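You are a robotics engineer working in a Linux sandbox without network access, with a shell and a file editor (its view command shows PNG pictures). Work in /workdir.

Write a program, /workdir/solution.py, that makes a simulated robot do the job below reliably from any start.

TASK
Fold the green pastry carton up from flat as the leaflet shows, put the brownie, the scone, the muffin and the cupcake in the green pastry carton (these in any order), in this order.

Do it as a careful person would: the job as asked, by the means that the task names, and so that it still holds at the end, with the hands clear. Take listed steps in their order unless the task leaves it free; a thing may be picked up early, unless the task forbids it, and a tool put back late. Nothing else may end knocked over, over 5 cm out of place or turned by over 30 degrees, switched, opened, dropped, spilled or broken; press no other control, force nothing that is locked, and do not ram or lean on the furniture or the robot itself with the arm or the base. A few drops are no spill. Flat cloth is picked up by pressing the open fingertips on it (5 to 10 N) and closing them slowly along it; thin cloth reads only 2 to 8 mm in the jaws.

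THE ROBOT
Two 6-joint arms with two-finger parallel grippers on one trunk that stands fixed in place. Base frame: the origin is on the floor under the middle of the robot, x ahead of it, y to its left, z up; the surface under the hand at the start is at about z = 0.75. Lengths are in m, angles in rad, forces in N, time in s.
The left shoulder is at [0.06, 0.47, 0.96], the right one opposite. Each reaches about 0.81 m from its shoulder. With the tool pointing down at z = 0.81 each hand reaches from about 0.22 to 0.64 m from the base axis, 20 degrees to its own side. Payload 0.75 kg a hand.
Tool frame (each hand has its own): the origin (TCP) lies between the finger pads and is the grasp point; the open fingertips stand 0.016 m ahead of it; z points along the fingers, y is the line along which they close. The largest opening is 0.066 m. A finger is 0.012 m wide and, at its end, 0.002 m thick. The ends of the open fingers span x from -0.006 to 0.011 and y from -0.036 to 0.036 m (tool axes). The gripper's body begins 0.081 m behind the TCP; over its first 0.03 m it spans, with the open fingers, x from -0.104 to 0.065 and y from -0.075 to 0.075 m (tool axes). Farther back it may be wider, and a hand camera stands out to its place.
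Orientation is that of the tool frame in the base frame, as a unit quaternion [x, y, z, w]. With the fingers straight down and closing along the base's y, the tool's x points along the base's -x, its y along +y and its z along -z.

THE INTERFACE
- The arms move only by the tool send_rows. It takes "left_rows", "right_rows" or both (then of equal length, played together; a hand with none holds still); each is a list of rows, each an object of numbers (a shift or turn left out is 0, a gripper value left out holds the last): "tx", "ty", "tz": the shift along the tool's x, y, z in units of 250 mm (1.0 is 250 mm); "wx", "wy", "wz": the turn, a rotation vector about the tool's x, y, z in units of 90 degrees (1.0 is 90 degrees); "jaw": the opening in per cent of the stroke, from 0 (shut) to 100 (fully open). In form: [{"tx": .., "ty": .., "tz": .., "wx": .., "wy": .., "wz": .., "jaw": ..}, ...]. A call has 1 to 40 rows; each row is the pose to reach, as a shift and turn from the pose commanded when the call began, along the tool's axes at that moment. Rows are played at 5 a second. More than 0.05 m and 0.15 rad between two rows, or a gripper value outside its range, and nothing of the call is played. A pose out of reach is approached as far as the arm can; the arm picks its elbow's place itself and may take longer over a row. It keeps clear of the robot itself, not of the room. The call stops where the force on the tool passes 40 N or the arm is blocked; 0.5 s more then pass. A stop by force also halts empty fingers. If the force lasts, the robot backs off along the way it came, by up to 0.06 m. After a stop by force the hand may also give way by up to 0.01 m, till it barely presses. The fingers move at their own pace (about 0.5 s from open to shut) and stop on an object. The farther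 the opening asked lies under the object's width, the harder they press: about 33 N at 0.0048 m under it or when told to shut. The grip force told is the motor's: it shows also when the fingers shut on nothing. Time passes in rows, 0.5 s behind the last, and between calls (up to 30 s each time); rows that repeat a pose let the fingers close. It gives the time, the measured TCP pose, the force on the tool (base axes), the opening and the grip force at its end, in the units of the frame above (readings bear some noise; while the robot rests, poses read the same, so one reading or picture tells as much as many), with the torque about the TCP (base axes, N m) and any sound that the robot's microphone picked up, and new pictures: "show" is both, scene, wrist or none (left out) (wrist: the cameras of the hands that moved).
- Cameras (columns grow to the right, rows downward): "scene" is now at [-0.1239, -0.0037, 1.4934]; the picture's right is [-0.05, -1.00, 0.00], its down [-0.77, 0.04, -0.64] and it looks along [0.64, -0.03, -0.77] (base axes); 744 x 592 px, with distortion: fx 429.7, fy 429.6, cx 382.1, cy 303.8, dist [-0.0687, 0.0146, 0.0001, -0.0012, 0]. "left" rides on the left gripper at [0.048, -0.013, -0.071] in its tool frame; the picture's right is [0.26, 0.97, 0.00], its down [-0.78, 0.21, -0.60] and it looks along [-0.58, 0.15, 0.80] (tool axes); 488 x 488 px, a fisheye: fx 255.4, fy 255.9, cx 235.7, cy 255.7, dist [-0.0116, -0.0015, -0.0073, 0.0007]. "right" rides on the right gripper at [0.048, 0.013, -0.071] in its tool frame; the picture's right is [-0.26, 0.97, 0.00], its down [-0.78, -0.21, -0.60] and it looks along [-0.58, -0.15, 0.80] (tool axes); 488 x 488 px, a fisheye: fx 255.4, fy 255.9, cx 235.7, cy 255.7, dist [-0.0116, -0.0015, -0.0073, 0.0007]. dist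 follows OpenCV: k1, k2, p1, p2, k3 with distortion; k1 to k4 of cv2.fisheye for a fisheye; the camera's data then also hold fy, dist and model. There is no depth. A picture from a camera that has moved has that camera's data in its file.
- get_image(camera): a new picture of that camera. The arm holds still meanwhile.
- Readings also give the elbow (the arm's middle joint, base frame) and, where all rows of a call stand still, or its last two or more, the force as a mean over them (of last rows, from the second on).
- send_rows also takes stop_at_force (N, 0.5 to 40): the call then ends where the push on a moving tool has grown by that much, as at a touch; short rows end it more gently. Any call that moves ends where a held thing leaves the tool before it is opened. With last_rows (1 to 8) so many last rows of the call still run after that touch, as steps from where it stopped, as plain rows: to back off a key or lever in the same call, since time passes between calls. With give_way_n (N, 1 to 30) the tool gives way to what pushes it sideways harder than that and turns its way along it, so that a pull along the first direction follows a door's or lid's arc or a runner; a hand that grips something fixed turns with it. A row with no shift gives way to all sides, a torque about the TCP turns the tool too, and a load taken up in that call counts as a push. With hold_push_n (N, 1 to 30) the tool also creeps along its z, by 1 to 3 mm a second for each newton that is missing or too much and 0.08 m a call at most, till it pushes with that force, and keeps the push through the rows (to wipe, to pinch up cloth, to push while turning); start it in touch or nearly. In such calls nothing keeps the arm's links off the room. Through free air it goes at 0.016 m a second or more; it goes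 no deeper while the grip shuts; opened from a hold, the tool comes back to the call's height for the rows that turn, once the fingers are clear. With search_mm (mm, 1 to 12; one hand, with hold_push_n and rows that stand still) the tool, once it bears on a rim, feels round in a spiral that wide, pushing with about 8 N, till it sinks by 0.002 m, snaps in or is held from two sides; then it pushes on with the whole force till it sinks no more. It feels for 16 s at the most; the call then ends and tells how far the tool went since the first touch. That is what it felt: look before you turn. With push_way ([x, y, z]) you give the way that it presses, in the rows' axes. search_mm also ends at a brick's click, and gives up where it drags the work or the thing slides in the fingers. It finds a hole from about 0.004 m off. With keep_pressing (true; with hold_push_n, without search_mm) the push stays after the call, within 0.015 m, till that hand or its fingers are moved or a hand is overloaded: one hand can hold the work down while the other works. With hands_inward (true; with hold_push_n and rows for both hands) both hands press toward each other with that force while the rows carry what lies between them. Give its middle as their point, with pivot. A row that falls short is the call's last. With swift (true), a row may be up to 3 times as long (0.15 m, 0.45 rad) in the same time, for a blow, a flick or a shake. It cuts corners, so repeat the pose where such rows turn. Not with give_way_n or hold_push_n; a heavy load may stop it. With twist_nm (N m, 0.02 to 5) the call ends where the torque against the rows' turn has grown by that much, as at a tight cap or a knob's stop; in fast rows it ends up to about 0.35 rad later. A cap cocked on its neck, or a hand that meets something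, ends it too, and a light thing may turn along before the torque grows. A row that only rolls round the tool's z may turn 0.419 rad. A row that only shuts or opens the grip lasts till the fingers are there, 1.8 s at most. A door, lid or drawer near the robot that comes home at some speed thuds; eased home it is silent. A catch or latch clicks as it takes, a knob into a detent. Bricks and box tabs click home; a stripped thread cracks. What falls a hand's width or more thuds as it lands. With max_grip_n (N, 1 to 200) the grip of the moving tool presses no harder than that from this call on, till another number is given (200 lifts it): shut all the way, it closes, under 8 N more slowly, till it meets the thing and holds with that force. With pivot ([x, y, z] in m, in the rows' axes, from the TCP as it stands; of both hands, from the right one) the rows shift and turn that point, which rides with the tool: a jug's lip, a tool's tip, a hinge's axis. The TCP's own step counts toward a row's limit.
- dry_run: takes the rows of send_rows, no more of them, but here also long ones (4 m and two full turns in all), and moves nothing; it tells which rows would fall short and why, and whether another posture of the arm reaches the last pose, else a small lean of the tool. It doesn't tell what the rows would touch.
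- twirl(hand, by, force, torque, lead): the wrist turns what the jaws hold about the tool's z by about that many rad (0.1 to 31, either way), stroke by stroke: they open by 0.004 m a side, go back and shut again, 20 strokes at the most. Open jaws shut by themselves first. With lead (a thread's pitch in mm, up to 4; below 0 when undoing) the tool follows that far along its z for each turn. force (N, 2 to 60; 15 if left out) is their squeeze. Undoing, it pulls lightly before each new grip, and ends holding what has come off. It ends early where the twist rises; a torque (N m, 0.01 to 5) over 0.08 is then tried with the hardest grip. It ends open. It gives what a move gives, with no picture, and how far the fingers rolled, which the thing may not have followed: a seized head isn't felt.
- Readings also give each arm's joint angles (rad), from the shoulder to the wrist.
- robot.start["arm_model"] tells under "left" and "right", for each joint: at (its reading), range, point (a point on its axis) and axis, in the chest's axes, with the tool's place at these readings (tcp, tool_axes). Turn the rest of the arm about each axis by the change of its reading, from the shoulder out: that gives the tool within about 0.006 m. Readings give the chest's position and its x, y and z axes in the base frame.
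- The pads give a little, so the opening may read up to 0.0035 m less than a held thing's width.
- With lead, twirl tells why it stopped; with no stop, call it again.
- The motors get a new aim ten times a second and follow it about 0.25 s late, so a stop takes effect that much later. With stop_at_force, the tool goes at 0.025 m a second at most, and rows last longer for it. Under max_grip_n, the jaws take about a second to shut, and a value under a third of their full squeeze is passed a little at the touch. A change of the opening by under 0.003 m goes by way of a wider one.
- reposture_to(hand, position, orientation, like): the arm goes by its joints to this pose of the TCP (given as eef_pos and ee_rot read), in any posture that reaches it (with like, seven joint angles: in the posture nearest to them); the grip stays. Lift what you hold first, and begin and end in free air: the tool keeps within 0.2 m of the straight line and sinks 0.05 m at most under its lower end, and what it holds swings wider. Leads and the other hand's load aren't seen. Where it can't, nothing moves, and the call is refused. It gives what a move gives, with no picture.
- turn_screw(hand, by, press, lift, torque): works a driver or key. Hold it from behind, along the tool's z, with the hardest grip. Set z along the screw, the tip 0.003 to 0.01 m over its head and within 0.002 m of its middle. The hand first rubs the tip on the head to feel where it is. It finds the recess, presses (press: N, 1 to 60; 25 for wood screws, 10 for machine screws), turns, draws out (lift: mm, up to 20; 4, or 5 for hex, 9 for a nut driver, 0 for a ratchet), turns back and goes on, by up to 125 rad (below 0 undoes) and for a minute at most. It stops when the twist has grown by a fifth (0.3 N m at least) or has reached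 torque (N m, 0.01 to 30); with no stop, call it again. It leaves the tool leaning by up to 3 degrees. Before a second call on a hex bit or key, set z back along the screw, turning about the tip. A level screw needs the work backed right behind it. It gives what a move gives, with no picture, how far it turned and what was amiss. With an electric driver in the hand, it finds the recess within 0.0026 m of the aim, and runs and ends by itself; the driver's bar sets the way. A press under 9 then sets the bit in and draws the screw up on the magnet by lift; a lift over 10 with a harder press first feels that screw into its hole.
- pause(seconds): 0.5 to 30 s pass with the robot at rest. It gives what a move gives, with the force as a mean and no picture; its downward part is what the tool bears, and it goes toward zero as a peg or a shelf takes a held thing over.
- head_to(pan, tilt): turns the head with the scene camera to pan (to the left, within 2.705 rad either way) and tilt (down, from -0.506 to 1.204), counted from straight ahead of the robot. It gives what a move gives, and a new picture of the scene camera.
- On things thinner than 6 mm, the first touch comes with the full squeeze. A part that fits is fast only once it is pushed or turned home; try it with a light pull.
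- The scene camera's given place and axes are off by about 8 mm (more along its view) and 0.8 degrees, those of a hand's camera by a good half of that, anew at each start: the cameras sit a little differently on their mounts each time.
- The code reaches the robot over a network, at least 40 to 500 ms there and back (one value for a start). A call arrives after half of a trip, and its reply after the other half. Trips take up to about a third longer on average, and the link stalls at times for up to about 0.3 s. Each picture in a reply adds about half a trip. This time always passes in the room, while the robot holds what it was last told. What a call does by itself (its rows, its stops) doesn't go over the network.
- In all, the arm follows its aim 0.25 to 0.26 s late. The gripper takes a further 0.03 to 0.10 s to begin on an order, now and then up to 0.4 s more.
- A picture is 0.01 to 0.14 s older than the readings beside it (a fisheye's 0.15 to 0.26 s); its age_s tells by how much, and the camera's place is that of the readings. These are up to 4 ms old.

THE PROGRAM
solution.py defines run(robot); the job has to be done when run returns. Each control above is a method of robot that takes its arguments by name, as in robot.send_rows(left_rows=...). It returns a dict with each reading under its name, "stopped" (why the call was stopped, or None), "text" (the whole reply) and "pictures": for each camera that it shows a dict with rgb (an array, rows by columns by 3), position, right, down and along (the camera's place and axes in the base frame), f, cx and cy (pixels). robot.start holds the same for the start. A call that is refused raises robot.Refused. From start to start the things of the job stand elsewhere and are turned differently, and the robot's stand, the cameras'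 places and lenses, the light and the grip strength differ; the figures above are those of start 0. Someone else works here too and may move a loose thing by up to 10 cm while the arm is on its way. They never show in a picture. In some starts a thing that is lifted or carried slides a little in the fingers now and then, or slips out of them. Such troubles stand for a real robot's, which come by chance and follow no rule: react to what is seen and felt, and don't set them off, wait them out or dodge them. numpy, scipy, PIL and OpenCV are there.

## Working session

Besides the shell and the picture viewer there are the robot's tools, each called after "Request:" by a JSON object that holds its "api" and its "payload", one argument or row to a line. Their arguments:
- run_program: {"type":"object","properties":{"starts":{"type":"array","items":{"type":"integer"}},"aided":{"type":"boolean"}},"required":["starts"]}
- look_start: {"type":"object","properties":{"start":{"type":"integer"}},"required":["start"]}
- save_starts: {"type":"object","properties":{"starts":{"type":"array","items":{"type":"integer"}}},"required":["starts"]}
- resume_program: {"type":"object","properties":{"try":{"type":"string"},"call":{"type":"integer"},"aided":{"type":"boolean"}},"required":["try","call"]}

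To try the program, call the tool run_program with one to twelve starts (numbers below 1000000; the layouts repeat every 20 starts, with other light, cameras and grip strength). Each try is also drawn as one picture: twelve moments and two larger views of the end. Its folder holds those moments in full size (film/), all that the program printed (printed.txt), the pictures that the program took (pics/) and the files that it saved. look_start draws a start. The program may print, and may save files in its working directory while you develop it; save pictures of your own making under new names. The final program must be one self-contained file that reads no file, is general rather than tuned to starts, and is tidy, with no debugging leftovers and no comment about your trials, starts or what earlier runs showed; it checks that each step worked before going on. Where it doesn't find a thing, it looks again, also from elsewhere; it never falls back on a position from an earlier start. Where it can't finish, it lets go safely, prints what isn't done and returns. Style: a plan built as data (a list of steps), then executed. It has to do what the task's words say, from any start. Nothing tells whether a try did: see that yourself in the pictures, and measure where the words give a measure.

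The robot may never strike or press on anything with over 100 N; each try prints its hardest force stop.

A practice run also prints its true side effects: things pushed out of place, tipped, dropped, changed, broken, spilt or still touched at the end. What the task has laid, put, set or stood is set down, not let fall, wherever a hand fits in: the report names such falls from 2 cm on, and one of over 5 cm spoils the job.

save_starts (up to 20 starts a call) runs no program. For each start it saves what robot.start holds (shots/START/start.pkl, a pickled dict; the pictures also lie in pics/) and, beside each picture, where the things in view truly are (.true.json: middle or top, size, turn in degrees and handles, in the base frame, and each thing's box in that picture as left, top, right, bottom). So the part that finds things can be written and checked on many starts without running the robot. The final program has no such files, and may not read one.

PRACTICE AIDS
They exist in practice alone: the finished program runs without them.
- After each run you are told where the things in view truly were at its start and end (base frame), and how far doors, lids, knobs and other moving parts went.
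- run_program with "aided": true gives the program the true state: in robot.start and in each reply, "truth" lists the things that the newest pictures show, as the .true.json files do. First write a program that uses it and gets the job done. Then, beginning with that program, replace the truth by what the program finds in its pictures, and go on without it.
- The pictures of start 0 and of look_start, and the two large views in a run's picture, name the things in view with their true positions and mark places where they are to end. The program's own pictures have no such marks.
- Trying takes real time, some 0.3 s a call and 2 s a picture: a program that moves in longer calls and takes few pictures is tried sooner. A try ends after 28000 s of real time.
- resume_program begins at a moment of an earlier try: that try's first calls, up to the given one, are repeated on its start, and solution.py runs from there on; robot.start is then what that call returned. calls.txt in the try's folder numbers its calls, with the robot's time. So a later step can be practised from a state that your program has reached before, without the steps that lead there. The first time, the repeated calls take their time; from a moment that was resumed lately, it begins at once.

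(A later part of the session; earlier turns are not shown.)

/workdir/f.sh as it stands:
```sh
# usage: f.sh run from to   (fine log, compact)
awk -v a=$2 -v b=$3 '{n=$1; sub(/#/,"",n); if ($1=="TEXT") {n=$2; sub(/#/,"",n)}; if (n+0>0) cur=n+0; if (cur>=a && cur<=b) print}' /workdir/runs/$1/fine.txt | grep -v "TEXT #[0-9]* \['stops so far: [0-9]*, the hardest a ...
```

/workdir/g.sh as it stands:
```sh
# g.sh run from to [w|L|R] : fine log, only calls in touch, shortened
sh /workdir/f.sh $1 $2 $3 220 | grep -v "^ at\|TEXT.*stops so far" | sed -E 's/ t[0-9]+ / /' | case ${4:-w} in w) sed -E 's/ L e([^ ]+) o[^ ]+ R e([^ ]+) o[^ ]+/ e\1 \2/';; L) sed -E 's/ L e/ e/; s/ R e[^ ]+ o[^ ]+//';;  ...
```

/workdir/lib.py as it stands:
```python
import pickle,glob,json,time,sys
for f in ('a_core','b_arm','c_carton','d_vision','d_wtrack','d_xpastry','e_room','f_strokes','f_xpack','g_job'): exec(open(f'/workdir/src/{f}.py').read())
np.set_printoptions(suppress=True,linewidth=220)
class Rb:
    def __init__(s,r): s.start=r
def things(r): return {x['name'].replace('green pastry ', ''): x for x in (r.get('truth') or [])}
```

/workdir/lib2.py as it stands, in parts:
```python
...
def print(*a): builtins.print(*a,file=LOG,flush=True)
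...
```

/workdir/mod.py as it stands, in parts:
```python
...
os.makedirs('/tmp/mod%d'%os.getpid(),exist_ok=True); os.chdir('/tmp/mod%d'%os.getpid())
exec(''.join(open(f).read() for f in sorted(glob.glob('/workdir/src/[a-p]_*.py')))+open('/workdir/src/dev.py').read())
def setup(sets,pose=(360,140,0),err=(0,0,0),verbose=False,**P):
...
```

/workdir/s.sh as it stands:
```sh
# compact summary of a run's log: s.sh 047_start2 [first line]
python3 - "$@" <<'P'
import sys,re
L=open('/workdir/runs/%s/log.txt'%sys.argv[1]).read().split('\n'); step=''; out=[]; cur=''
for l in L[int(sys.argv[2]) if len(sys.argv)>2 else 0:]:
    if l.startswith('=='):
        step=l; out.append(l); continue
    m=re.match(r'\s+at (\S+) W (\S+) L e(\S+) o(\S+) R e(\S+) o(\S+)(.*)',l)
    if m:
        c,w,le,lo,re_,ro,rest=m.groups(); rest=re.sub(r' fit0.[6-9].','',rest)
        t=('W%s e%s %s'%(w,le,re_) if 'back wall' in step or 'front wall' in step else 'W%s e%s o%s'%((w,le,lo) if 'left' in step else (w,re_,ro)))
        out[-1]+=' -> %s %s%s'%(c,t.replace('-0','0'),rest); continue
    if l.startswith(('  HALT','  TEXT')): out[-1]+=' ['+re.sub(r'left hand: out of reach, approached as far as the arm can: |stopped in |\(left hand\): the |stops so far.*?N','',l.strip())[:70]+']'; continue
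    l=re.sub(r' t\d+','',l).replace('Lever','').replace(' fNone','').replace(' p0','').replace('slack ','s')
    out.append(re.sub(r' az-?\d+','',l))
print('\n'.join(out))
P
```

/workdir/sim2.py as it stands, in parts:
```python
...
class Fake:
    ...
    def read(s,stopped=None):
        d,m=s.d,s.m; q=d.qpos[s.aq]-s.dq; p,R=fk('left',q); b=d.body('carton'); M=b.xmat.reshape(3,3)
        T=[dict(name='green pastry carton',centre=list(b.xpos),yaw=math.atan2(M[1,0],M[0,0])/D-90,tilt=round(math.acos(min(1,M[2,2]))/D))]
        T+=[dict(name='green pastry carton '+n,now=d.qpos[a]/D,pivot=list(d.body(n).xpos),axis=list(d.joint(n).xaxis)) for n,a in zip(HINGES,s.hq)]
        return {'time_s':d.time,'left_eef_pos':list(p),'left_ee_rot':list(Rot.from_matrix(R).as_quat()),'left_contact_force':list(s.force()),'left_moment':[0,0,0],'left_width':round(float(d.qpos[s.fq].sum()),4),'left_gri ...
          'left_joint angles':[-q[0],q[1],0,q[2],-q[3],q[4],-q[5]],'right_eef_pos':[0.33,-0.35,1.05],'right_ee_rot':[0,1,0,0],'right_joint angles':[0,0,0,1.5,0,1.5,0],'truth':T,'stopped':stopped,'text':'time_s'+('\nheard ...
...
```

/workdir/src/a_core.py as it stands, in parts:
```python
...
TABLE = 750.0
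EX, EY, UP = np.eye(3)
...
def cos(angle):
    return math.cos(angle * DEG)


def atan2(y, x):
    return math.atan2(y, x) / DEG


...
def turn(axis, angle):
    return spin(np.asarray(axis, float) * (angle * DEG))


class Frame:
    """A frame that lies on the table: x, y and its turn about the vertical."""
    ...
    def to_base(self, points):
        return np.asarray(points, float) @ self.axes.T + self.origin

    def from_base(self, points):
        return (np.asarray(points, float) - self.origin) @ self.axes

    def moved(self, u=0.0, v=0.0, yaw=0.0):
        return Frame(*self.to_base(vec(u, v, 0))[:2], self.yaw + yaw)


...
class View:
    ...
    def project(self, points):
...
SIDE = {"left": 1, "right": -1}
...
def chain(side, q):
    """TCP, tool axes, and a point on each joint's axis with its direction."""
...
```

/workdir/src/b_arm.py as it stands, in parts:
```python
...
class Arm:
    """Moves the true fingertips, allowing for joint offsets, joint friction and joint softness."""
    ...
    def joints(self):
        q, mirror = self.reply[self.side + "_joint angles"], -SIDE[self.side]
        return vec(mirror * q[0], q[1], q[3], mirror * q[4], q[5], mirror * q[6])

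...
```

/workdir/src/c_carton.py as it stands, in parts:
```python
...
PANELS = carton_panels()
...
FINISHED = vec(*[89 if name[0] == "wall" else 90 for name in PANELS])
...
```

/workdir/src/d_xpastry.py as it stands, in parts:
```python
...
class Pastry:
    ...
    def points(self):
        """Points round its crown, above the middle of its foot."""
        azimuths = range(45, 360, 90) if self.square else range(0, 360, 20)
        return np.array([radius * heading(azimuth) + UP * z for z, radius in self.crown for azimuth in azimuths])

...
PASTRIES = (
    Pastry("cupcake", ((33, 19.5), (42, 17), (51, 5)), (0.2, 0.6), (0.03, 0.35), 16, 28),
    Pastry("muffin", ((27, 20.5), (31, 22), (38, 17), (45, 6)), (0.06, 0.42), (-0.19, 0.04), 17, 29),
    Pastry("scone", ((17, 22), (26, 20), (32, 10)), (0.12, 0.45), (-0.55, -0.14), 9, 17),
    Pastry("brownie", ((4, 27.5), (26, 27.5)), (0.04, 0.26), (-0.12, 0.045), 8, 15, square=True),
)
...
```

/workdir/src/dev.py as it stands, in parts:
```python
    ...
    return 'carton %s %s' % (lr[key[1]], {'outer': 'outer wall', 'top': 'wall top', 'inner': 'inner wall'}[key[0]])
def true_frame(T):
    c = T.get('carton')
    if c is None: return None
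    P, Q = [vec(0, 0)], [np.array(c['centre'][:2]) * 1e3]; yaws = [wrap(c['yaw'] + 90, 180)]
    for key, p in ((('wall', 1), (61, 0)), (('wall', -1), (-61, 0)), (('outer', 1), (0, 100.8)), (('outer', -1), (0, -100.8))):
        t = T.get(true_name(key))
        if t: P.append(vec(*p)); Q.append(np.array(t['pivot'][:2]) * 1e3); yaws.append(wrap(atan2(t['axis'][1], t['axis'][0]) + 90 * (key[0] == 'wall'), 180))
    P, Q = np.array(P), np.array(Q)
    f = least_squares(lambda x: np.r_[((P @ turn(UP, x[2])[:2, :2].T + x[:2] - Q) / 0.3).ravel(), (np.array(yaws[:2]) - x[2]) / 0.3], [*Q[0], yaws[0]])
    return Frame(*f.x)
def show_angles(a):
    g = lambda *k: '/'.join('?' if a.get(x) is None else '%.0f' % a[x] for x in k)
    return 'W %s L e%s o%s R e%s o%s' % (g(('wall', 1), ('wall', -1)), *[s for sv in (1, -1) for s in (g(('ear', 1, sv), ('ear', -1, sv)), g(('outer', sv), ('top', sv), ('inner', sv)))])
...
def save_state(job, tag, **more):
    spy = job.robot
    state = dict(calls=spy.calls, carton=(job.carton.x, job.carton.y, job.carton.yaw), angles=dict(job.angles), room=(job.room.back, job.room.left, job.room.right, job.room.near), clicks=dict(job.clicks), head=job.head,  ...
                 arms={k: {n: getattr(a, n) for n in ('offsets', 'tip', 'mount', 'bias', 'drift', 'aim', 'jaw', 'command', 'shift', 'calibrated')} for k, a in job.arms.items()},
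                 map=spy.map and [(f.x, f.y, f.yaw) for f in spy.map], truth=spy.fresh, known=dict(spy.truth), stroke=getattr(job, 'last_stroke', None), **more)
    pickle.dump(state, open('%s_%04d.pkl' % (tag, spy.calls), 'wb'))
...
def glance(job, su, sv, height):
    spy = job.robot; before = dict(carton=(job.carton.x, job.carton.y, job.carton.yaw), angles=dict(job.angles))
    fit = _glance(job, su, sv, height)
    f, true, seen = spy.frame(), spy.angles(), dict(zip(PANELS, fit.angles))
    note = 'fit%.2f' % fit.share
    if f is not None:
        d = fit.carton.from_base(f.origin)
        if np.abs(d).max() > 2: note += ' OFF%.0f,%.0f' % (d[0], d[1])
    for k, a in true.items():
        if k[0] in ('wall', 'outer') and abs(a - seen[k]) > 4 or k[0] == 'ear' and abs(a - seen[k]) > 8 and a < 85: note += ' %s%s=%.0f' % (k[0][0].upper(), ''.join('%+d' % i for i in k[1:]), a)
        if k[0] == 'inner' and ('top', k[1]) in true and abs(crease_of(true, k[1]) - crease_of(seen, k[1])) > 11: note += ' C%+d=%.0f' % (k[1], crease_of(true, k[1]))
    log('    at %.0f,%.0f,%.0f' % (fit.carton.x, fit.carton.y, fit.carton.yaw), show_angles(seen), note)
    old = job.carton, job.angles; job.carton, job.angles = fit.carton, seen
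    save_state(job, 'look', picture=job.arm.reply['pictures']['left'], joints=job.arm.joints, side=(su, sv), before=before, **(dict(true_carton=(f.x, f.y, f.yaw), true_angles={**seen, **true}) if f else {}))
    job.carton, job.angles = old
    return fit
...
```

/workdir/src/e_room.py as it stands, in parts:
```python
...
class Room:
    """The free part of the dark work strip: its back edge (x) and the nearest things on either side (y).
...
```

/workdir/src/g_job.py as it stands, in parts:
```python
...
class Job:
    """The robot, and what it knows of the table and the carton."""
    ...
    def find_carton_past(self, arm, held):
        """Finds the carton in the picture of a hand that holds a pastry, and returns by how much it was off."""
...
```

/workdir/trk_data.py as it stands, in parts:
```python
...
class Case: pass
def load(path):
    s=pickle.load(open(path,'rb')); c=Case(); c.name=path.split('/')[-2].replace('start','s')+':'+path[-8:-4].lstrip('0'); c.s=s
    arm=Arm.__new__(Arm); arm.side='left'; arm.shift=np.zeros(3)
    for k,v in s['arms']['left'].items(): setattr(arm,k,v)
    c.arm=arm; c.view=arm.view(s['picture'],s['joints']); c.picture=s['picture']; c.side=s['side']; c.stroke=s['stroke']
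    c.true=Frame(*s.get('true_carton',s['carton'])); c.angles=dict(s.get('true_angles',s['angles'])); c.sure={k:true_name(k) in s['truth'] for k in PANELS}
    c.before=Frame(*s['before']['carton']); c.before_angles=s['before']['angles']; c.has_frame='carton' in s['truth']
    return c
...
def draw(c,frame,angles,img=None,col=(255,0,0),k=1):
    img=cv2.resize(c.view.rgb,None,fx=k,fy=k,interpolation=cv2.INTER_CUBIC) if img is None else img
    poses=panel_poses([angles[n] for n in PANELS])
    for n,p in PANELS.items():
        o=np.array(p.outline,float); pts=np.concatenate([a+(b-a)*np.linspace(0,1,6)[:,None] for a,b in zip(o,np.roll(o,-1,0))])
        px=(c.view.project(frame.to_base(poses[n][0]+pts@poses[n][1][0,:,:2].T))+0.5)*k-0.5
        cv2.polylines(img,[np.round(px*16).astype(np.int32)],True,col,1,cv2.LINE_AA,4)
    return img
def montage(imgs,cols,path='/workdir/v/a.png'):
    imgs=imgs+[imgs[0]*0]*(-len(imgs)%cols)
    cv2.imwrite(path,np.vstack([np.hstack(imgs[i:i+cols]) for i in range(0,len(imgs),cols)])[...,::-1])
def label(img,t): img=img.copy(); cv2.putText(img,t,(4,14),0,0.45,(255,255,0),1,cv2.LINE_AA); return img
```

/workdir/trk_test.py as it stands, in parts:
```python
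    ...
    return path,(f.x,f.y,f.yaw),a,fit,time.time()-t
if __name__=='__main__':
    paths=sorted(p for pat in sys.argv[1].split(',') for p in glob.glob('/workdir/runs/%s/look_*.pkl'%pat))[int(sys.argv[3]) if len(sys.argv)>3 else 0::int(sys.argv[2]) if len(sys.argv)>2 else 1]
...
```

```bash
cd /workdir; python3 - <<'E'
exec(open('/workdir/trk_data.py').read())
out=[]
for n in ['062_start30/past_0409','062_start30/past_0414','062_start30/past_0447','062_start34/past_0562','062_start34/past_0615','062_start34/past_0649']:
    s=pickle.load(open('runs/%s.pkl'%n,'rb')); arm=Arm.__new__(Arm); arm.side=s['hand']
    for k,v in s['arms'][arm.side].items(): setattr(arm,k,v)
    view=arm.view(s['picture'],s['joints']); img=view.rgb.copy()
    tcp,axes=chain(arm.side,s['joints']+arm.offsets)[:2]; place=tcp+axes@arm.tip-arm.shift
    P={p.name:p for p in PASTRIES}[s['name']]
    lean=math.degrees(math.acos(-axes[2,2])); foot=place-axes[:,2]*(P.middle-P.tips)/cos(lean)-UP*P.middle
    yaw=atan2(axes[1,1],axes[0,1])
    for p in view.project(foot+P.points()@turn(UP,yaw).T): cv2.circle(img,(int(p[0]),int(p[1])),1,(0,255,255),-1)
    C=Frame(*s['carton'])
    for p in view.project(C.to_base(np.array([(a*61,b*100,43) for a in (-1,1) for b in np.linspace(-1,1,30)]))): cv2.circle(img,(int(p[0]),int(p[1])),1,(255,0,0),-1)
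    t=s['truth']; T={k:v for k,v in t.items() if k in('carton',s['name'])}
    f=true_frame(t); 
    if f and s['name'] in t: print(n,'true',f.from_base(np.array(t[s['name']]['centre'])*1e3)[:2].round(1),'foot',t[s['name']]['foot_top_z'][0]*1e3-TABLE,'tilt',t[s['name']].get('tilt'),'believed',C.from_base(foot).round(1),'lean %.0f'%lean)
    out.append(label(img,n)[40:440])
montage(out,3)
E
```

```text
Traceback (most recent call last):
  File "<stdin>", line 15, in <module>
NameError: name 'true_frame' is not defined. Did you mean: 'true_name'?
```

View /workdir/v/a.png

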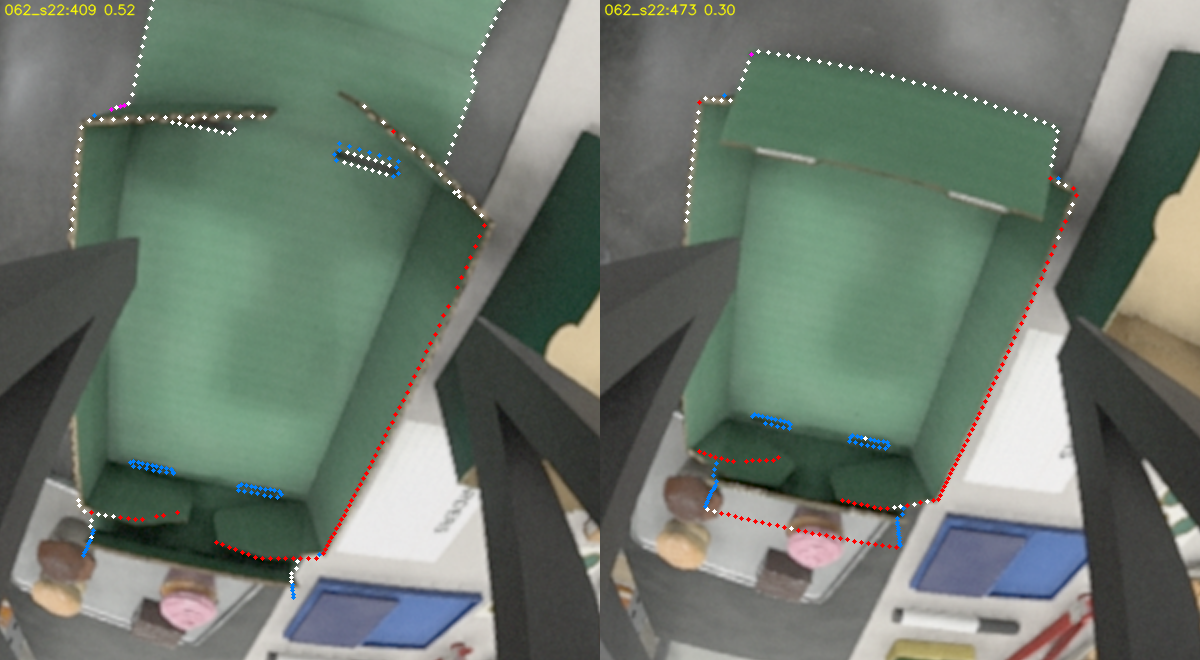

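```bash
cd /workdir; cat > t11.py <<'E'
exec(open('/workdir/trk_data.py').read())
d=open('/workdir/src/dev.py').read(); exec(d[d.index('def true_frame'):d.index('def show_angles')])
def job_of(path):
    s=pickle.load(open(path,'rb')); job=Job.__new__(Job); job.arms={}
    for side,a in s['arms'].items():
        arm=job.arms[side]=Arm.__new__(Arm); arm.side=side; arm.__dict__.update(a)
    arm=job.arms[s['hand']]; q=s['joints']; m=-SIDE[arm.side]
    arm.reply={'pictures':{arm.side:s['picture']},arm.side+'_joint angles':[m*q[0],q[1],0,q[2],m*q[3],q[4],m*q[5]],arm.side+'_width':s['width']/1000}
    job.carton,job.room=Frame(*s['carton']),Room(*s['room']); job.pastries={p.name:replace(p) for p in PASTRIES}
    for n,(f,foot) in s['pastries'].items(): job.pastries[n].frame,job.pastries[n].foot=f and Frame(*f),foot
    return s,job,arm
if __name__=='__main__':
    out=[]; inner=sight_finished
    def sight_finished(*a):
        global FIT,CUES; FIT=inner(*a); CUES=a[1]; return FIT
    for p in sorted(glob.glob('runs/%s/past_*.pkl'%(sys.argv[1]))):
        s,job,arm=job_of(p); c0=job.carton; job.carton=c0.moved(3,-4,1)
        r=job.find_carton_past(arm,job.pastries[s['name']]); f=true_frame(s['truth'])
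        t0,m0=[Frame(*x) for x in s['map']]; e=FIT.carton.from_base(m0.to_base(t0.from_base(f.origin)))[:2] if f else None
        print(p[14:16],p[-8:-4],s['name'][:3],'%.2f'%FIT.share,None if e is None else e.round(),end=' | ')
        if p[14:16]+':'+p[-8:-4].lstrip('0') in sys.argv:
            c=Case(); c.view=FIT.view; img=draw(c,FIT.carton,dict(zip(PANELS,FINISHED)),(c.view.rgb*(0.5+0.5*CUES.clear[...,None])).astype(np.uint8)); out.append(label(img,p[-20:]))
    if out: montage(out,3)
E
python3 t11.py '062*' 34:561 34:597 34:614
```

```text
23 0467 cup 0.91 [-1.  1.] | 23 0481 muf 0.96 [-1.  0.] | 23 0495 sco 0.90 [-1.  0.] | 23 0509 bro 0.66 [-1. -0.] | 30 0395 cup 0.45 [3. 0.] | 30 0409 muf 0.83 [ 2. -2.] | 30 0414 muf 0.71 [ 2. -2.] | 30 0418 muf 0.81 [ 2. -2.] | 30 0422 muf 0.75 [ 2. -2.] | 30 0426 muf 0.72 [ 2. -2.] | 30 0430 muf 0.75 [ 2. -2.] | 30 0447 muf 0.55 [ 2. -3.] | 30 0461 sco 0.82 [ 2. -1.] | 30 0475 bro 0.44 [-0. -1.] | 34 0533 cup 0.96 [1. 4.] | 34 0547 muf 0.94 [-0.  3.] | 34 0561 sco 0.31 [-1.  4.] | 34 0562 sco 0.42 [-1.  4.] | 34 0567 sco 0.54 [-2.  4.] | 34 0572 sco 0.46 [-2.  4.] | 34 0576 sco 0.45 [-1.  4.] | 34 0580 sco 0.47 [-2.  4.] | 34 0597 sco 0.27 [-1.  4.] | 34 0598 sco 0.55 [-1.  4.] | 34 0599 sco 0.35 [-1.  4.] | 34 0600 sco 0.48 [-1.  4.] | 34 0614 bro 0.32 [2. 4.] | 34 0615 bro 0.38 [2. 4.] | 34 0619 bro 0.47 [2. 4.] | 34 0623 bro 0.52 [2. 4.] | 34 0627 bro 0.52 [2. 4.] | 34 0632 bro 0.46 [2. 4.] | 34 0649 bro 0.38 [2. 5.] | 
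```

View /workdir/v/a.png

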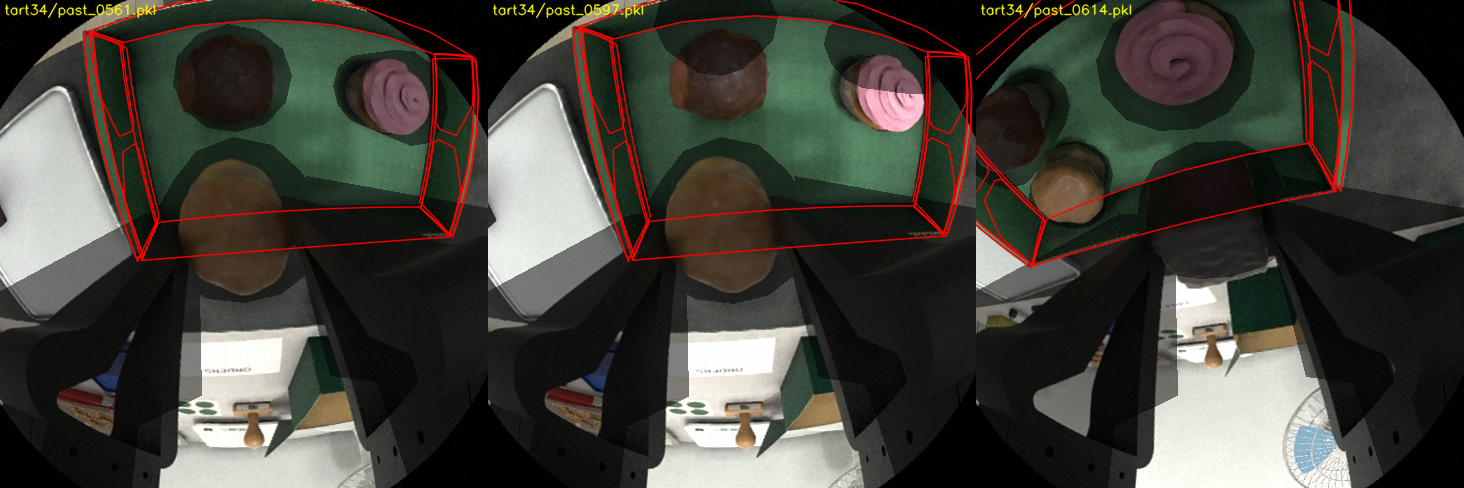

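```bash
cd /workdir; grep -n "def stand_off" -A10 src/a_core.py; grep -h "out of reach" runs/062_*/fine.txt | cut -c1-220 | head; sh g.sh 062_start22 114 122; sh g.sh 062_start34 203 229 R
```

```text
180:def stand_off(axes):
181-    """How far ahead of the robot's middle low fingertips must stay, for the hand to clear the robot's stand."""
182-    return np.interp(abs(axes[0, 1]), (0, 0.7), (230, 246)) + 120 * max(0, axes[0, 2]) + 80 * np.clip(axes[0, 0], 0, 0.4)
183-
184-
185-def between(start, end, step, step_turn):
186-    """Evenly spaced poses from just after start up to end."""
187-    swing = spin_of(start[1].T @ end[1])
188-    count = max(1, math.ceil(max(np.linalg.norm(end[0] - start[0]) / step, np.linalg.norm(swing) / step_turn)))
189-    return [(start[0] + (end[0] - start[0]) * k, start[1] @ spin(swing * k)) for k in np.arange(1, count + 1) / count]
190-
  TEXT #58 ["left hand out of reach, approached as far as the arm can: row 2 (row 2: the arm would meet the robot's body; short by 0.003 m and 0.052 rad)"]
  HALT out of reach, approached as far as the arm can: row 2 (row 2
  TEXT #95 ["left hand out of reach, approached as far as the arm can: row 3 (row 3: the arm would meet the robot's body; short by 0.004 m and 0.0 rad)"]
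  HALT out of reach, approached as far as the arm can: row 3 (row 3
  TEXT #121 ["left hand out of reach, approached as far as the arm can: row 2 (row 2: the arm would meet the robot's body; short by 0.003 m and 0.0 rad)"]
  HALT out of reach, approached as far as the arm can: row 2 (row 2
  TEXT #68 ["left hand out of reach, approached as far as the arm can: row 5 (row 5: the arm would meet the robot's body; short by 0.004 m and 0.0 rad)"]
  HALT out of reach, approached as far as the arm can: row 5 (row 5
  HALT out of reach
  HALT out of reach
 #114 n9 [38.3 20.4 113.1] [38.5 -45.4 113.1] w65.8 g0 F7,-9,-3 W 61/0 e-1/? 20/? c-14,-3,1
 #114 Lever(61,0 az0 gap41 a60 r34 f158 p0) slack 1
 #115 n7 [20 -1.3 89] [85.7 -2 91.5] w65.8 g0 F2,-2,3 W 61/0 e-1/? 20/? c1,0,0
 #116 n4 [20.5 -1 49.3] [86.2 -1.2 51.6] w65.8 g0 F-0,-1,4 W 61/0 e-1/? 20/? c1,0,0
 #117 n10 [18.9 0.6 1.7] [84.8 0.2 4.4] w66.0 g0 F-4,2,26 W 61/0 e-1/? 20/0 c1,0,0
 #118 n6 [19.4 0.5 1.7] [73.3 3.7 20.7] w57.2 g0 F7,-2,16 W 87/0 e-1/? 20/0 c1,0,0
 #119 n5 [19 0.9 3.8] [57.5 5.3 27.1] w45.2 g0 F6,1,24 W 110/0 e-1/? 20/0 c1,-0,0
 #120 n5 [17.5 0.8 1.6] [43.8 3.5 17.5] w30.8 g0 F5,1,23 W 138/0 e-1/? -1/0 c-1,0,-0
 TEXT #121 ["left hand out of reach, approached as far as the arm can: row 2 (row 2: the arm would meet the robot's body; short by 0.003 m and 0.0 rad
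 #121 n5 [17.5 1.3 1.8] [41.9 3.7 16.5] w28.6 g0 F5,2,21 W 142/0 e-8/? -8/0 c-1,0,-0
 HALT out of reach, approached as far as the arm can: row 2 (row 2
 #122 n4 [9.2 -4.5 6.2] [58.3 0.7 34.6] w57.0 g0 F-1,1,-6 W 76/0 e-1/? 3/? c-22,-6,1
 #203 n9 [16.7 -82.9 108.8] [-47.7 -82.9 109.1] w64.4 g0 F8,-11,-3 W 71/84 e69/75 o-0/2/20 c3,4,-2
 #203 Lever(0,-148 az-90 gap21 a23 r26 f80 p0) slack 9
 #204 n7 [0.3 -192.2 93.1] [-0 -127.9 90.6] w64.4 g0 F-11,16,-0 W 71/84 e69/75 o-0/2/20 c-0,-0,-0
 #205 n4 [-0.8 -193.2 51.1] [-0.7 -128.8 48.6] w64.4 g0 F1,-1,3 W 71/84 e69/75 o-0/2/20 c-0,-0,-0
 #206 n14 [-0.9 -185.4 4] [-1 -127.7 1.2] w57.7 g6 F4,-8,16 W 71/84 e69/78 o-0/2/21 c-0,-0,-0
 TEXT #207 ['stopped in row 3 (left hand): the held thing left the tool; the commanded pose is now the measured one']
 #207 n3 [-3 -174.6 13.1] [-1.5 -128.2 1] w47.9 g1 F2,-3,2 W 71/84 e69/90 o-0/11/47 c-0,-0,-0
 HALT stopped in row 3 (left hand): the held thing left the tool; 
 #208 n4 [-1.4 -188.7 25.9] [1.2 -124.8 9.2] w66.1 g0 F-2,4,-3 W 71/85 e69/81 o0/3/23 c-0,5,-0
 #209 n2 [-2 -188.2 38.9] [0.7 -124.3 22.3] w66.1 g0 F5,-5,-5 W 71/85 e69/75 o0/3/23 c-1,5,-0
 #210 n3 [-1.9 -187.8 101.7] [0.7 -123.8 85.4] w66.1 g0 F3,-1,-6 W 71/85 e69/75 o0/3/23 c-1,5,-0
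 #211 n9 [20.2 -79.7 111.3] [-45.9 -79.5 111.5] w66.1 g0 F6,-7,-2 W 71/85 e69/75 o0/3/23 c-1,5,-0
 #211 Lever(0,-148 az-90 gap21 a28 r26 f80 p0) slack 14
 #212 n7 [0.9 -190.7 93.4] [0.9 -124.6 90.8] w66.1 g0 F-10,15,-1 W 71/85 e69/75 o0/3/23 c-0,-0,-0
 #213 n4 [0.6 -192.2 52.8] [0.8 -126.1 50.3] w66.1 g0 F0,-1,3 W 71/85 e69/75 o0/3/23 c-0,-0,-0
 #214 n14 [0.2 -184.4 3.5] [0 -126.8 0.8] w57.7 g5 F4,-6,18 W 71/85 e69/80 o-0/1/25 c-0,-0,-0
 #215 n3 [-1.6 -175.7 14.4] [0 -127.4 1.6] w50.0 g6 F-1,-2,18 W 71/85 e69/91 o-0/7/49 c-0,-0,-0
 TEXT #216 ['stopped in row 2 (left hand): the held thing left the tool; the commanded pose is now the measured one']
 #216 n3 [-1.4 -173.4 18.4] [0.3 -126.1 5.7] w49.0 g1 F-7,9,4 W 71/85 e69/87 o7/9/42 c-0,1,0
 HALT stopped in row 2 (left hand): the held thing left the tool; 
 #217 n4 [-0 -190.7 25.9] [2.2 -126.9 9.1] w66.1 g0 F2,-2,-0 W 71/85 e69/81 o0/2/24 c-0,2,0
 #218 n2 [-2.5 -188.8 35.4] [-0.1 -124.8 19] w66.1 g0 F2,-1,-6 W 71/85 e69/75 o0/2/24 c-1,2,-0
 #219 n3 [-2.3 -189.2 100.5] [-0.1 -125.2 84.3] w66.1 g0 F2,-1,-4 W 71/85 e69/75 o0/2/24 c-1,2,-0
 #220 n9 [18.5 -83.6 105.5] [-47.6 -83.7 106.1] w66.1 g0 F4,-6,-2 W 71/85 e69/75 o0/2/24 c-1,2,-0
 #220 Lever(0,-148 az-90 gap21 a28 r26 f80 p0) slack 15
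 #221 n7 [1.6 -193.2 91.3] [1.5 -127.1 88.8] w66.1 g0 F-9,16,-1 W 71/85 e69/75 o0/2/24 c-0,-1,-0
 #222 n4 [-0.1 -192.3 50.4] [-0.3 -126.3 48.1] w66.1 g0 F2,-0,3 W 71/85 e69/75 o0/2/24 c-0,-1,-0
 #223 n14 [-0.7 -184.8 4.8] [-0.9 -126.8 2] w58.1 g11 F-2,3,15 W 71/85 e69/80 o-0/1/26 c-0,-1,-0
 #224 n3 [-2.5 -176.1 13.6] [-0.9 -128 1] w49.7 g6 F4,-7,17 W 71/85 e69/90 o-0/5/50 c-0,-1,-0
 TEXT #225 ['stopped in row 2 (left hand): the held thing left the tool; the commanded pose is now the measured one']
 #225 n3 [-2 -173.7 18.6] [-0.4 -129.1 5.5] w46.5 g0 F-7,9,2 W 71/85 e69/85 o5/10/43 c0,1,0
 HALT stopped in row 2 (left hand): the held thing left the tool; 
 #226 n4 [-1.5 -191.4 28.6] [1.2 -127.9 10.2] w66.1 g0 F-0,2,-2 W 71/85 e69/80 o0/2/25 c1,2,0
 #227 n2 [-2.8 -190.3 42.1] [-0.1 -126.8 23.9] w66.1 g0 F4,-4,-5 W 71/85 e69/75 o0/2/25 c0,1,-0
 #228 n3 [-2.8 -190 106.7] [-0.2 -126.5 88.7] w66.1 g0 F2,0,-5 W 71/85 e69/75 o0/2/25 c0,1,-0
 #229 n9 [19.7 -83.9 109.7] [-46.4 -83.4 109.8] w66.1 g0 F8,-11,-3 W 71/85 e69/75 o0/2/25 c0,1,0
 #229 Lever(0,-148 az-90 gap21 a29 r26 f80 p0) slack 16
```

```bash
cd /workdir; sh g.sh 062_start34 430 467 R | cut -c1-120; sh g.sh 062_start30 349 366 R | cut -c1-120
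```

```text
 #430 n15 [19.5 -85.5 115] [-46.3 -85.3 115.1] w65.8 g0 F-7,11,0 W 85/89 e85/87 o56/37/28 c2,1,-0
 #430 RollOver slack 30
 #431 n7 [-0.7 -166 88.7] [-0.9 -108.3 88.8] w57.7 g0 F-9,14,0 W 85/89 e85/87 o56/37/28 c-0,-3,-0
 #432 n2 [-0.8 -167 76.4] [-0.5 -109.3 76.2] w57.7 g0 F2,-1,4 W 85/89 e85/87 o56/37/28 c-0,-3,-0
 #433 n4 [-1.5 -157.2 55.9] [-1.6 -99.5 56.5] w57.7 g0 F10,-16,-3 W 85/89 e85/88 o60/52/38 c-0,-3,-0
 #434 n4 [-0.6 -148.7 49.5] [-1 -91 50.1] w57.7 g0 F9,-14,-4 W 85/89 e86/88 o66/59/42 c-0,-3,-0
 #435 n4 [-0.5 -144.2 42.7] [-0.4 -86.5 43] w57.7 g0 F8,-13,-2 W 85/89 e87/88 o71/66/45 c-0,-3,-0
 #436 n4 [-0.8 -137.2 37.7] [-0.7 -79.5 37.9] w57.7 g0 F8,-12,-2 W 86/89 e98/89 o81/65/48 c-0,-3,-0
 #437 n4 [0.9 -136.9 35.8] [1 -78.8 35.9] w58.1 g0 F-9,12,5 W 86/89 e100/89 o83/59/57 c1,-4,-0
 #438 n4 [-0.8 -114.3 19] [-0.8 -76.9 19.1] w37.4 g0 F8,-12,-3 W 88/89 e90/90 o90/74/53 c1,-13,-0
 #439 n4 [0.3 -103.4 17.1] [0.4 -84.2 17.2] w19.2 g0 F-6,7,2 W 88/89 e90/90 o89/88/66 c2,-1,-0
 #440 n2 [0.4 -100.9 17.7] [0.4 -88 17.7] w12.9 g6 F-5,8,1 W 88/89 e90/90 o89/89/77 c2,2,-0
 #441 n4 [2.3 -103.7 17.8] [2.3 -91.4 17.7] w12.3 g6 F-7,12,5 W 88/89 e90/90 o89/88/79 c4,-1,-0
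 #442 n2 [2.1 -103.4 16.7] [2 -91.1 16.7] w12.3 g6 F-7,10,5 W 88/89 e90/90 o89/88/79 c4,-1,-0
 #443 n4 [2.3 -103.7 14.8] [2.3 -90.8 14.9] w12.9 g7 F-0,0,13 W 88/89 e90/90 o89/88/79 c4,-1,-0
 #444 n4 [2 -103.8 6.3] [2 -90.5 6.4] w13.3 g9 F1,1,12 W 88/89 e90/90 o90/80/89 c4,-1,-0
 #445 n1 [0.4 -102.5 1] [0.4 -90.6 1.1] w11.9 g12 F6,-5,12 W 88/89 e90/90 o89/78/94 c3,-0,0
 #446 n4 [-0.2 -99.4 1] [-0.2 -94.1 1.1] w5.3 g30 F2,-1,5 W 88/88 e90/90 o90/73/107 c2,2,0
 #447 n2 [-0.9 -99.3 1.3] [-0.8 -94 1.1] w5.3 g31 F7,-12,7 W 88/88 e90/90 o90/73/107 c2,3,-0
 #448 n2 [-0.9 -98.8 1.2] [-0.8 -93.2 0.8] w5.6 g31 F6,-12,6 W 88/88 e90/90 o91/73/107 c2,4,-0
 #449 n2 [-1.9 -98.7 1.4] [-1.8 -92.8 0.7] w5.9 g31 F7,-11,7 W 88/88 e90/90 o91/74/107 c2,5,-1
 #450 n11 [1.6 -114.2 84.4] [1.8 -57.5 84.7] w56.7 g0 F-1,-1,-5 W 88/88 e88/87 o63/46/60 c4,6,-0
 #451 n9 [20.5 -83.4 109.8] [-45 -83.3 109.8] w65.5 g0 F10,-10,-2 W 88/88 e88/87 o63/46/60 c4,6,-0
 #451 RollOver slack 54
 #452 n7 [1.7 -143.7 91.6] [1.4 -86 91.5] w57.7 g0 F-4,6,0 W 88/88 e88/87 o63/46/60 c-0,0,-0
 #453 n3 [0.4 -145 60.3] [0.8 -87.3 60.2] w57.7 g0 F1,-1,3 W 88/88 e88/87 o63/46/60 c-0,0,-0
 #454 n4 [-0.7 -137 40.4] [-0.4 -79.3 40.7] w57.7 g0 F3,-6,0 W 88/88 e88/88 o67/52/65 c0,1,-0
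 #455 n4 [-0.4 -137.4 38.6] [-0.1 -79.7 38.6] w57.7 g1 F2,-4,9 W 88/88 e88/88 o69/38/82 c0,0,0
 #456 n4 [1 -139.4 39.4] [1.2 -81.3 39] w58.1 g2 F-3,3,12 W 88/88 e88/88 o70/31/89 c1,-1,0
 #457 n4 [0.7 -122.9 39.4] [0.9 -90 38.4] w32.9 g8 F4,-8,13 W 88/88 e90/90 o72/22/98 c2,-8,-0
 #458 n4 [2.1 -117 39.3] [2.3 -97.4 38.6] w19.6 g18 F-4,1,21 W 88/88 e90/90 o79/10/113 c2,-7,0
 #459 n1 [2 -116.8 38.8] [2.1 -97.2 38.1] w19.6 g18 F-3,2,20 W 88/88 e89/89 o79/10/113 c2,-7,0
 #460 n4 [1.7 -117.7 39.1] [1.8 -97.8 38.4] w19.9 g7 F-9,12,23 W 88/88 e89/89 o79/14/110 c2,-7,-0
 #461 n2 [2.2 -118 39.1] [2.3 -98.1 38.5] w19.9 g7 F-9,11,22 W 88/88 e89/89 o80/14/110 c2,-7,-0
 #462 n4 [2.2 -117.4 38.2] [2.3 -97.5 37.7] w19.9 g6 F-1,2,34 W 88/88 e89/89 o80/15/111 c2,-8,0
 TEXT #463 ['stopped in row 4 (left hand): the force on the tool passed its limit at 40 N (the readings are from after t
 #463 n4 [2.5 -124.3 36.6] [2.6 -90 35.6] w34.3 g0 F2,-2,-0 W 88/88 e89/89 o78/40/85 c3,-8,0
 HALT stopped in row 4 (left hand): the force on the tool passed i
 #464 n4 [1.6 -152.8 44.1] [2 -90.5 42.6] w62.3 g0 F-8,11,1 W 88/88 e87/87 o62/41/67 c2,-10,-0
 #465 n2 [0.2 -152.7 54.5] [0.6 -90.4 53.7] w62.3 g0 F2,-1,-5 W 88/88 e87/87 o61/41/67 c2,-10,-0
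 #466 n3 [1.7 -153.8 122] [1.8 -91.5 121] w62.3 g0 F1,-2,-4 W 88/88 e87/87 o61/41/67 c2,-10,-0
 #467 n9 [18.1 -86.1 110.1] [-48 -86.2 110.8] w66.1 g0 F8,-12,-2 W 88/88 e87/87 o61/41/67 c2,-10,-0
 #467 RollOver slack 42
 #349 n16 [17.5 -84.6 112.6] [-48.6 -84.7 112.5] w66.1 g0 F-8,10,0 W 87/89 e86/87 o55/34/32 c1,-2,-0
 #349 RollOver slack 29
 #350 n7 [-0.5 -164.6 87.3] [-0.6 -106.5 87.4] w58.1 g0 F-11,14,0 W 87/89 e86/87 o55/34/32 c1,1,-0
 #351 n2 [0.1 -164.7 76.9] [-0 -106.6 77.1] w58.1 g0 F-2,3,2 W 87/89 e86/87 o55/34/32 c1,1,-0
 #352 n4 [-1.3 -156.7 58.6] [-1 -98.6 59.1] w58.1 g0 F10,-16,-3 W 87/89 e86/88 o59/44/42 c1,1,-0
 #353 n4 [-0.9 -148.2 53.5] [-0.7 -90.1 53.9] w58.1 g0 F11,-15,-3 W 87/89 e87/88 o65/50/47 c1,1,-0
 #354 n4 [-0.9 -142 44] [-0.8 -83.9 44.4] w58.1 g0 F10,-14,-3 W 87/89 e88/88 o70/58/53 c1,2,0
 #355 n4 [-0.8 -137.2 37.5] [-0.6 -79.1 37.8] w58.1 g0 F10,-13,-3 W 87/89 e88/89 o77/61/59 c1,2,0
 #356 n4 [-0.6 -137.1 35.7] [-0.3 -79 35.7] w58.1 g1 F-10,12,4 W 87/89 e88/89 o78/54/68 c1,1,-0
 #357 n4 [-0.6 -114.6 19.1] [-0.5 -77.5 19.3] w37.1 g0 F9,-12,-4 W 87/89 e89/89 o87/70/65 c2,-7,-0
 #358 n4 [0.5 -102.8 16.1] [0.5 -85 16.3] w17.8 g2 F-6,8,2 W 87/89 e89/89 o88/80/77 c3,1,-0
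 #359 n2 [0.3 -101.3 16.2] [0.3 -88.4 16.2] w12.9 g2 F-4,3,0 W 87/89 e89/90 o89/84/84 c3,2,-0
 #360 n4 [1.9 -102 16.2] [1.9 -92.5 16.2] w9.5 g6 F-8,12,4 W 87/89 e90/90 o89/78/96 c4,2,-0
 #361 n2 [1.9 -102 16.2] [1.9 -92.5 16.2] w9.5 g6 F-8,10,4 W 87/89 e90/90 o89/77/96 c4,2,-0
 #362 n4 [1.8 -101.4 13.6] [1.8 -95.1 13.6] w6.3 g9 F-4,6,9 W 87/88 e90/90 o90/81/99 c4,2,-0
 #363 n4 [0.3 -100.3 5] [0.3 -94 5] w6.3 g8 F0,1,10 W 87/88 e90/90 o90/84/97 c4,3,-0
 #364 n1 [0.2 -100 3.7] [0.2 -94.1 3.7] w5.9 g8 F4,-3,11 W 87/88 e90/90 o90/84/96 c4,3,-0
 #365 n4 [-0.1 -98.7 3.4] [-0.1 -93.4 3.4] w5.3 g23 F3,-2,8 W 87/88 e90/90 o90/85/96 c3,4,-0
 #366 n2 [-0.4 -99 3.6] [-0.3 -93.7 3.5] w5.3 g23 F6,-10,8 W 87/88 e90/90 o91/86/95 c3,4,-0
```

```bash
cd /workdir; sh g.sh 062_start34 470 476 R | cut -c1-120; sh g.sh 062_start34 485 501 R | cut -c1-120; sh s.sh 062_start23 | grep -A3 "^== roll" | cut -c1-150
```

```text
 #470 n4 [-2.5 -140.6 41] [-2.1 -82.9 41.1] w57.7 g0 F-0,-0,1 W 88/88 e88/88 o65/45/74 c-1,1,-0
 #471 n4 [-1.6 -140.1 41.7] [-1.3 -82 41.3] w58.1 g0 F4,-10,4 W 88/88 e88/88 o66/40/79 c-1,1,-0
 #472 n4 [-1.3 -140.7 40.9] [-1 -82.3 40.3] w58.4 g2 F-1,-1,13 W 88/88 e88/88 o67/33/87 c0,1,-0
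 #473 n4 [0 -124.4 41.3] [0.3 -90.5 40.1] w33.9 g12 F5,-10,12 W 88/88 e90/90 o69/22/97 c2,-7,-0
 #474 n4 [0.4 -118.2 41.1] [0.7 -97.6 40.3] w20.6 g23 F-6,6,21 W 89/89 e99/99 o75/14/106 c1,-6,-0
 #475 n1 [0.8 -118.7 41.7] [1.1 -98.1 40.9] w20.6 g23 F-7,6,21 W 89/89 e99/99 o75/14/106 c1,-6,-0
 #476 n4 [0.8 -118.9 41.1] [1 -98.3 40.5] w20.6 g7 F-9,12,23 W 89/89 e98/98 o74/19/102 c1,-6,-0
 #485 n3 [-0.1 -144.7 56.9] [-0.2 -86.6 56.8] w58.1 g0 F-2,3,2 W 90/89 e88/88 o62/41/67 c-0,0,-0
 #486 n4 [-1.8 -137.8 39.1] [-1.8 -79.7 39.7] w58.1 g0 F6,-11,-0 W 90/89 e88/88 o67/46/73 c-0,0,-0
 #487 n4 [-1.5 -138 39.2] [-1.5 -79.9 39.4] w58.1 g1 F7,-12,4 W 90/89 e88/88 o68/38/82 c-0,0,-0
 #488 n4 [-0.7 -139.3 39.1] [-0.6 -80.9 38.8] w58.4 g1 F-1,0,10 W 90/89 e88/88 o69/31/89 c1,-0,-0
 #489 n4 [-0.6 -122 39.6] [-0.2 -89.5 38.5] w32.5 g8 F4,-9,11 W 90/89 e91/91 o72/19/101 c1,-8,-0
 #490 n4 [-0.1 -113.9 37.7] [0.1 -96.8 37.1] w17.1 g11 F-2,2,16 W 90/92 e89/98 o84/11/119 c1,-7,-0
 #491 n1 [-0.3 -113.6 36.5] [-0.1 -96.5 36] w17.1 g11 F-2,0,16 W 90/92 e89/98 o84/11/120 c1,-7,-0
 #492 n4 [0.5 -113.7 36.3] [0.7 -96.6 35.8] w17.1 g6 F-9,12,18 W 90/92 e89/98 o85/15/118 c2,-7,-0
 #493 n2 [-2 -104 17.6] [-2 -97.7 17.6] w6.3 g2 F-3,5,2 W 90/92 e90/90 o90/70/110 c0,-2,-0
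 #494 n4 [-1.5 -104 16.2] [-1.5 -97.7 16.2] w6.3 g10 F1,-1,12 W 90/92 e90/90 o90/71/109 c0,-2,-1
 #495 n4 [-3.2 -102.6 6.9] [-3.2 -96.3 6.9] w6.3 g10 F2,-3,11 W 90/92 e90/90 o90/73/107 c-0,-1,-0
 #496 n1 [-3.1 -102.5 5.5] [-3.1 -96.6 5.5] w5.9 g10 F3,-5,11 W 90/92 e90/90 o90/74/107 c-0,-1,-0
 #497 n4 [-3.9 -101.2 4.4] [-3.9 -95.9 4.5] w5.3 g31 F6,-9,9 W 90/92 e90/90 o90/75/106 c-0,0,-1
 #498 n2 [-3.4 -101.2 5] [-3.4 -95.9 4.8] w5.3 g31 F5,-10,10 W 90/92 e90/90 o90/76/105 c-0,0,-1
 #499 n2 [-4 -100.8 5] [-4 -95.2 4.5] w5.6 g31 F5,-11,9 W 90/92 e90/90 o91/77/104 c-0,2,-1
 #500 n2 [-4.6 -100.1 5.1] [-4.5 -93.8 4.3] w6.3 g31 F5,-10,9 W 90/92 e90/90 o91/78/103 c-0,3,-1
 #501 n11 [-0.6 -115.8 84.6] [-0.2 -59.5 84.8] w56.3 g0 F0,-1,-4 W 90/92 e90/90 o90/76/102 c1,5,-0
== roll the left end over and lock it #396 t985 real 1583
 #396 RollOver s50 [TEXT #415 ['heard: click, click']] -> 305,245,-1 W87/86 e87/87 o89/85/79 C+1=180
== roll the right end over and lock it #417 t1017 real 1638 -> 306,247,-1 W88/86 e93/92 o55/40/37
 #418 RollOver s40 [HALT row 4 force on the tool passed i] -> 311,230,0 W90/88 e93/91 o61/56/51
 #434 RollOver s20 [TEXT #450 ['heard: click, click']] -> 312,234,0 W90/88 e93/93 o88/87/81 C-1=179
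== slide the carton up to the platter #452 t1082 real 1730
```

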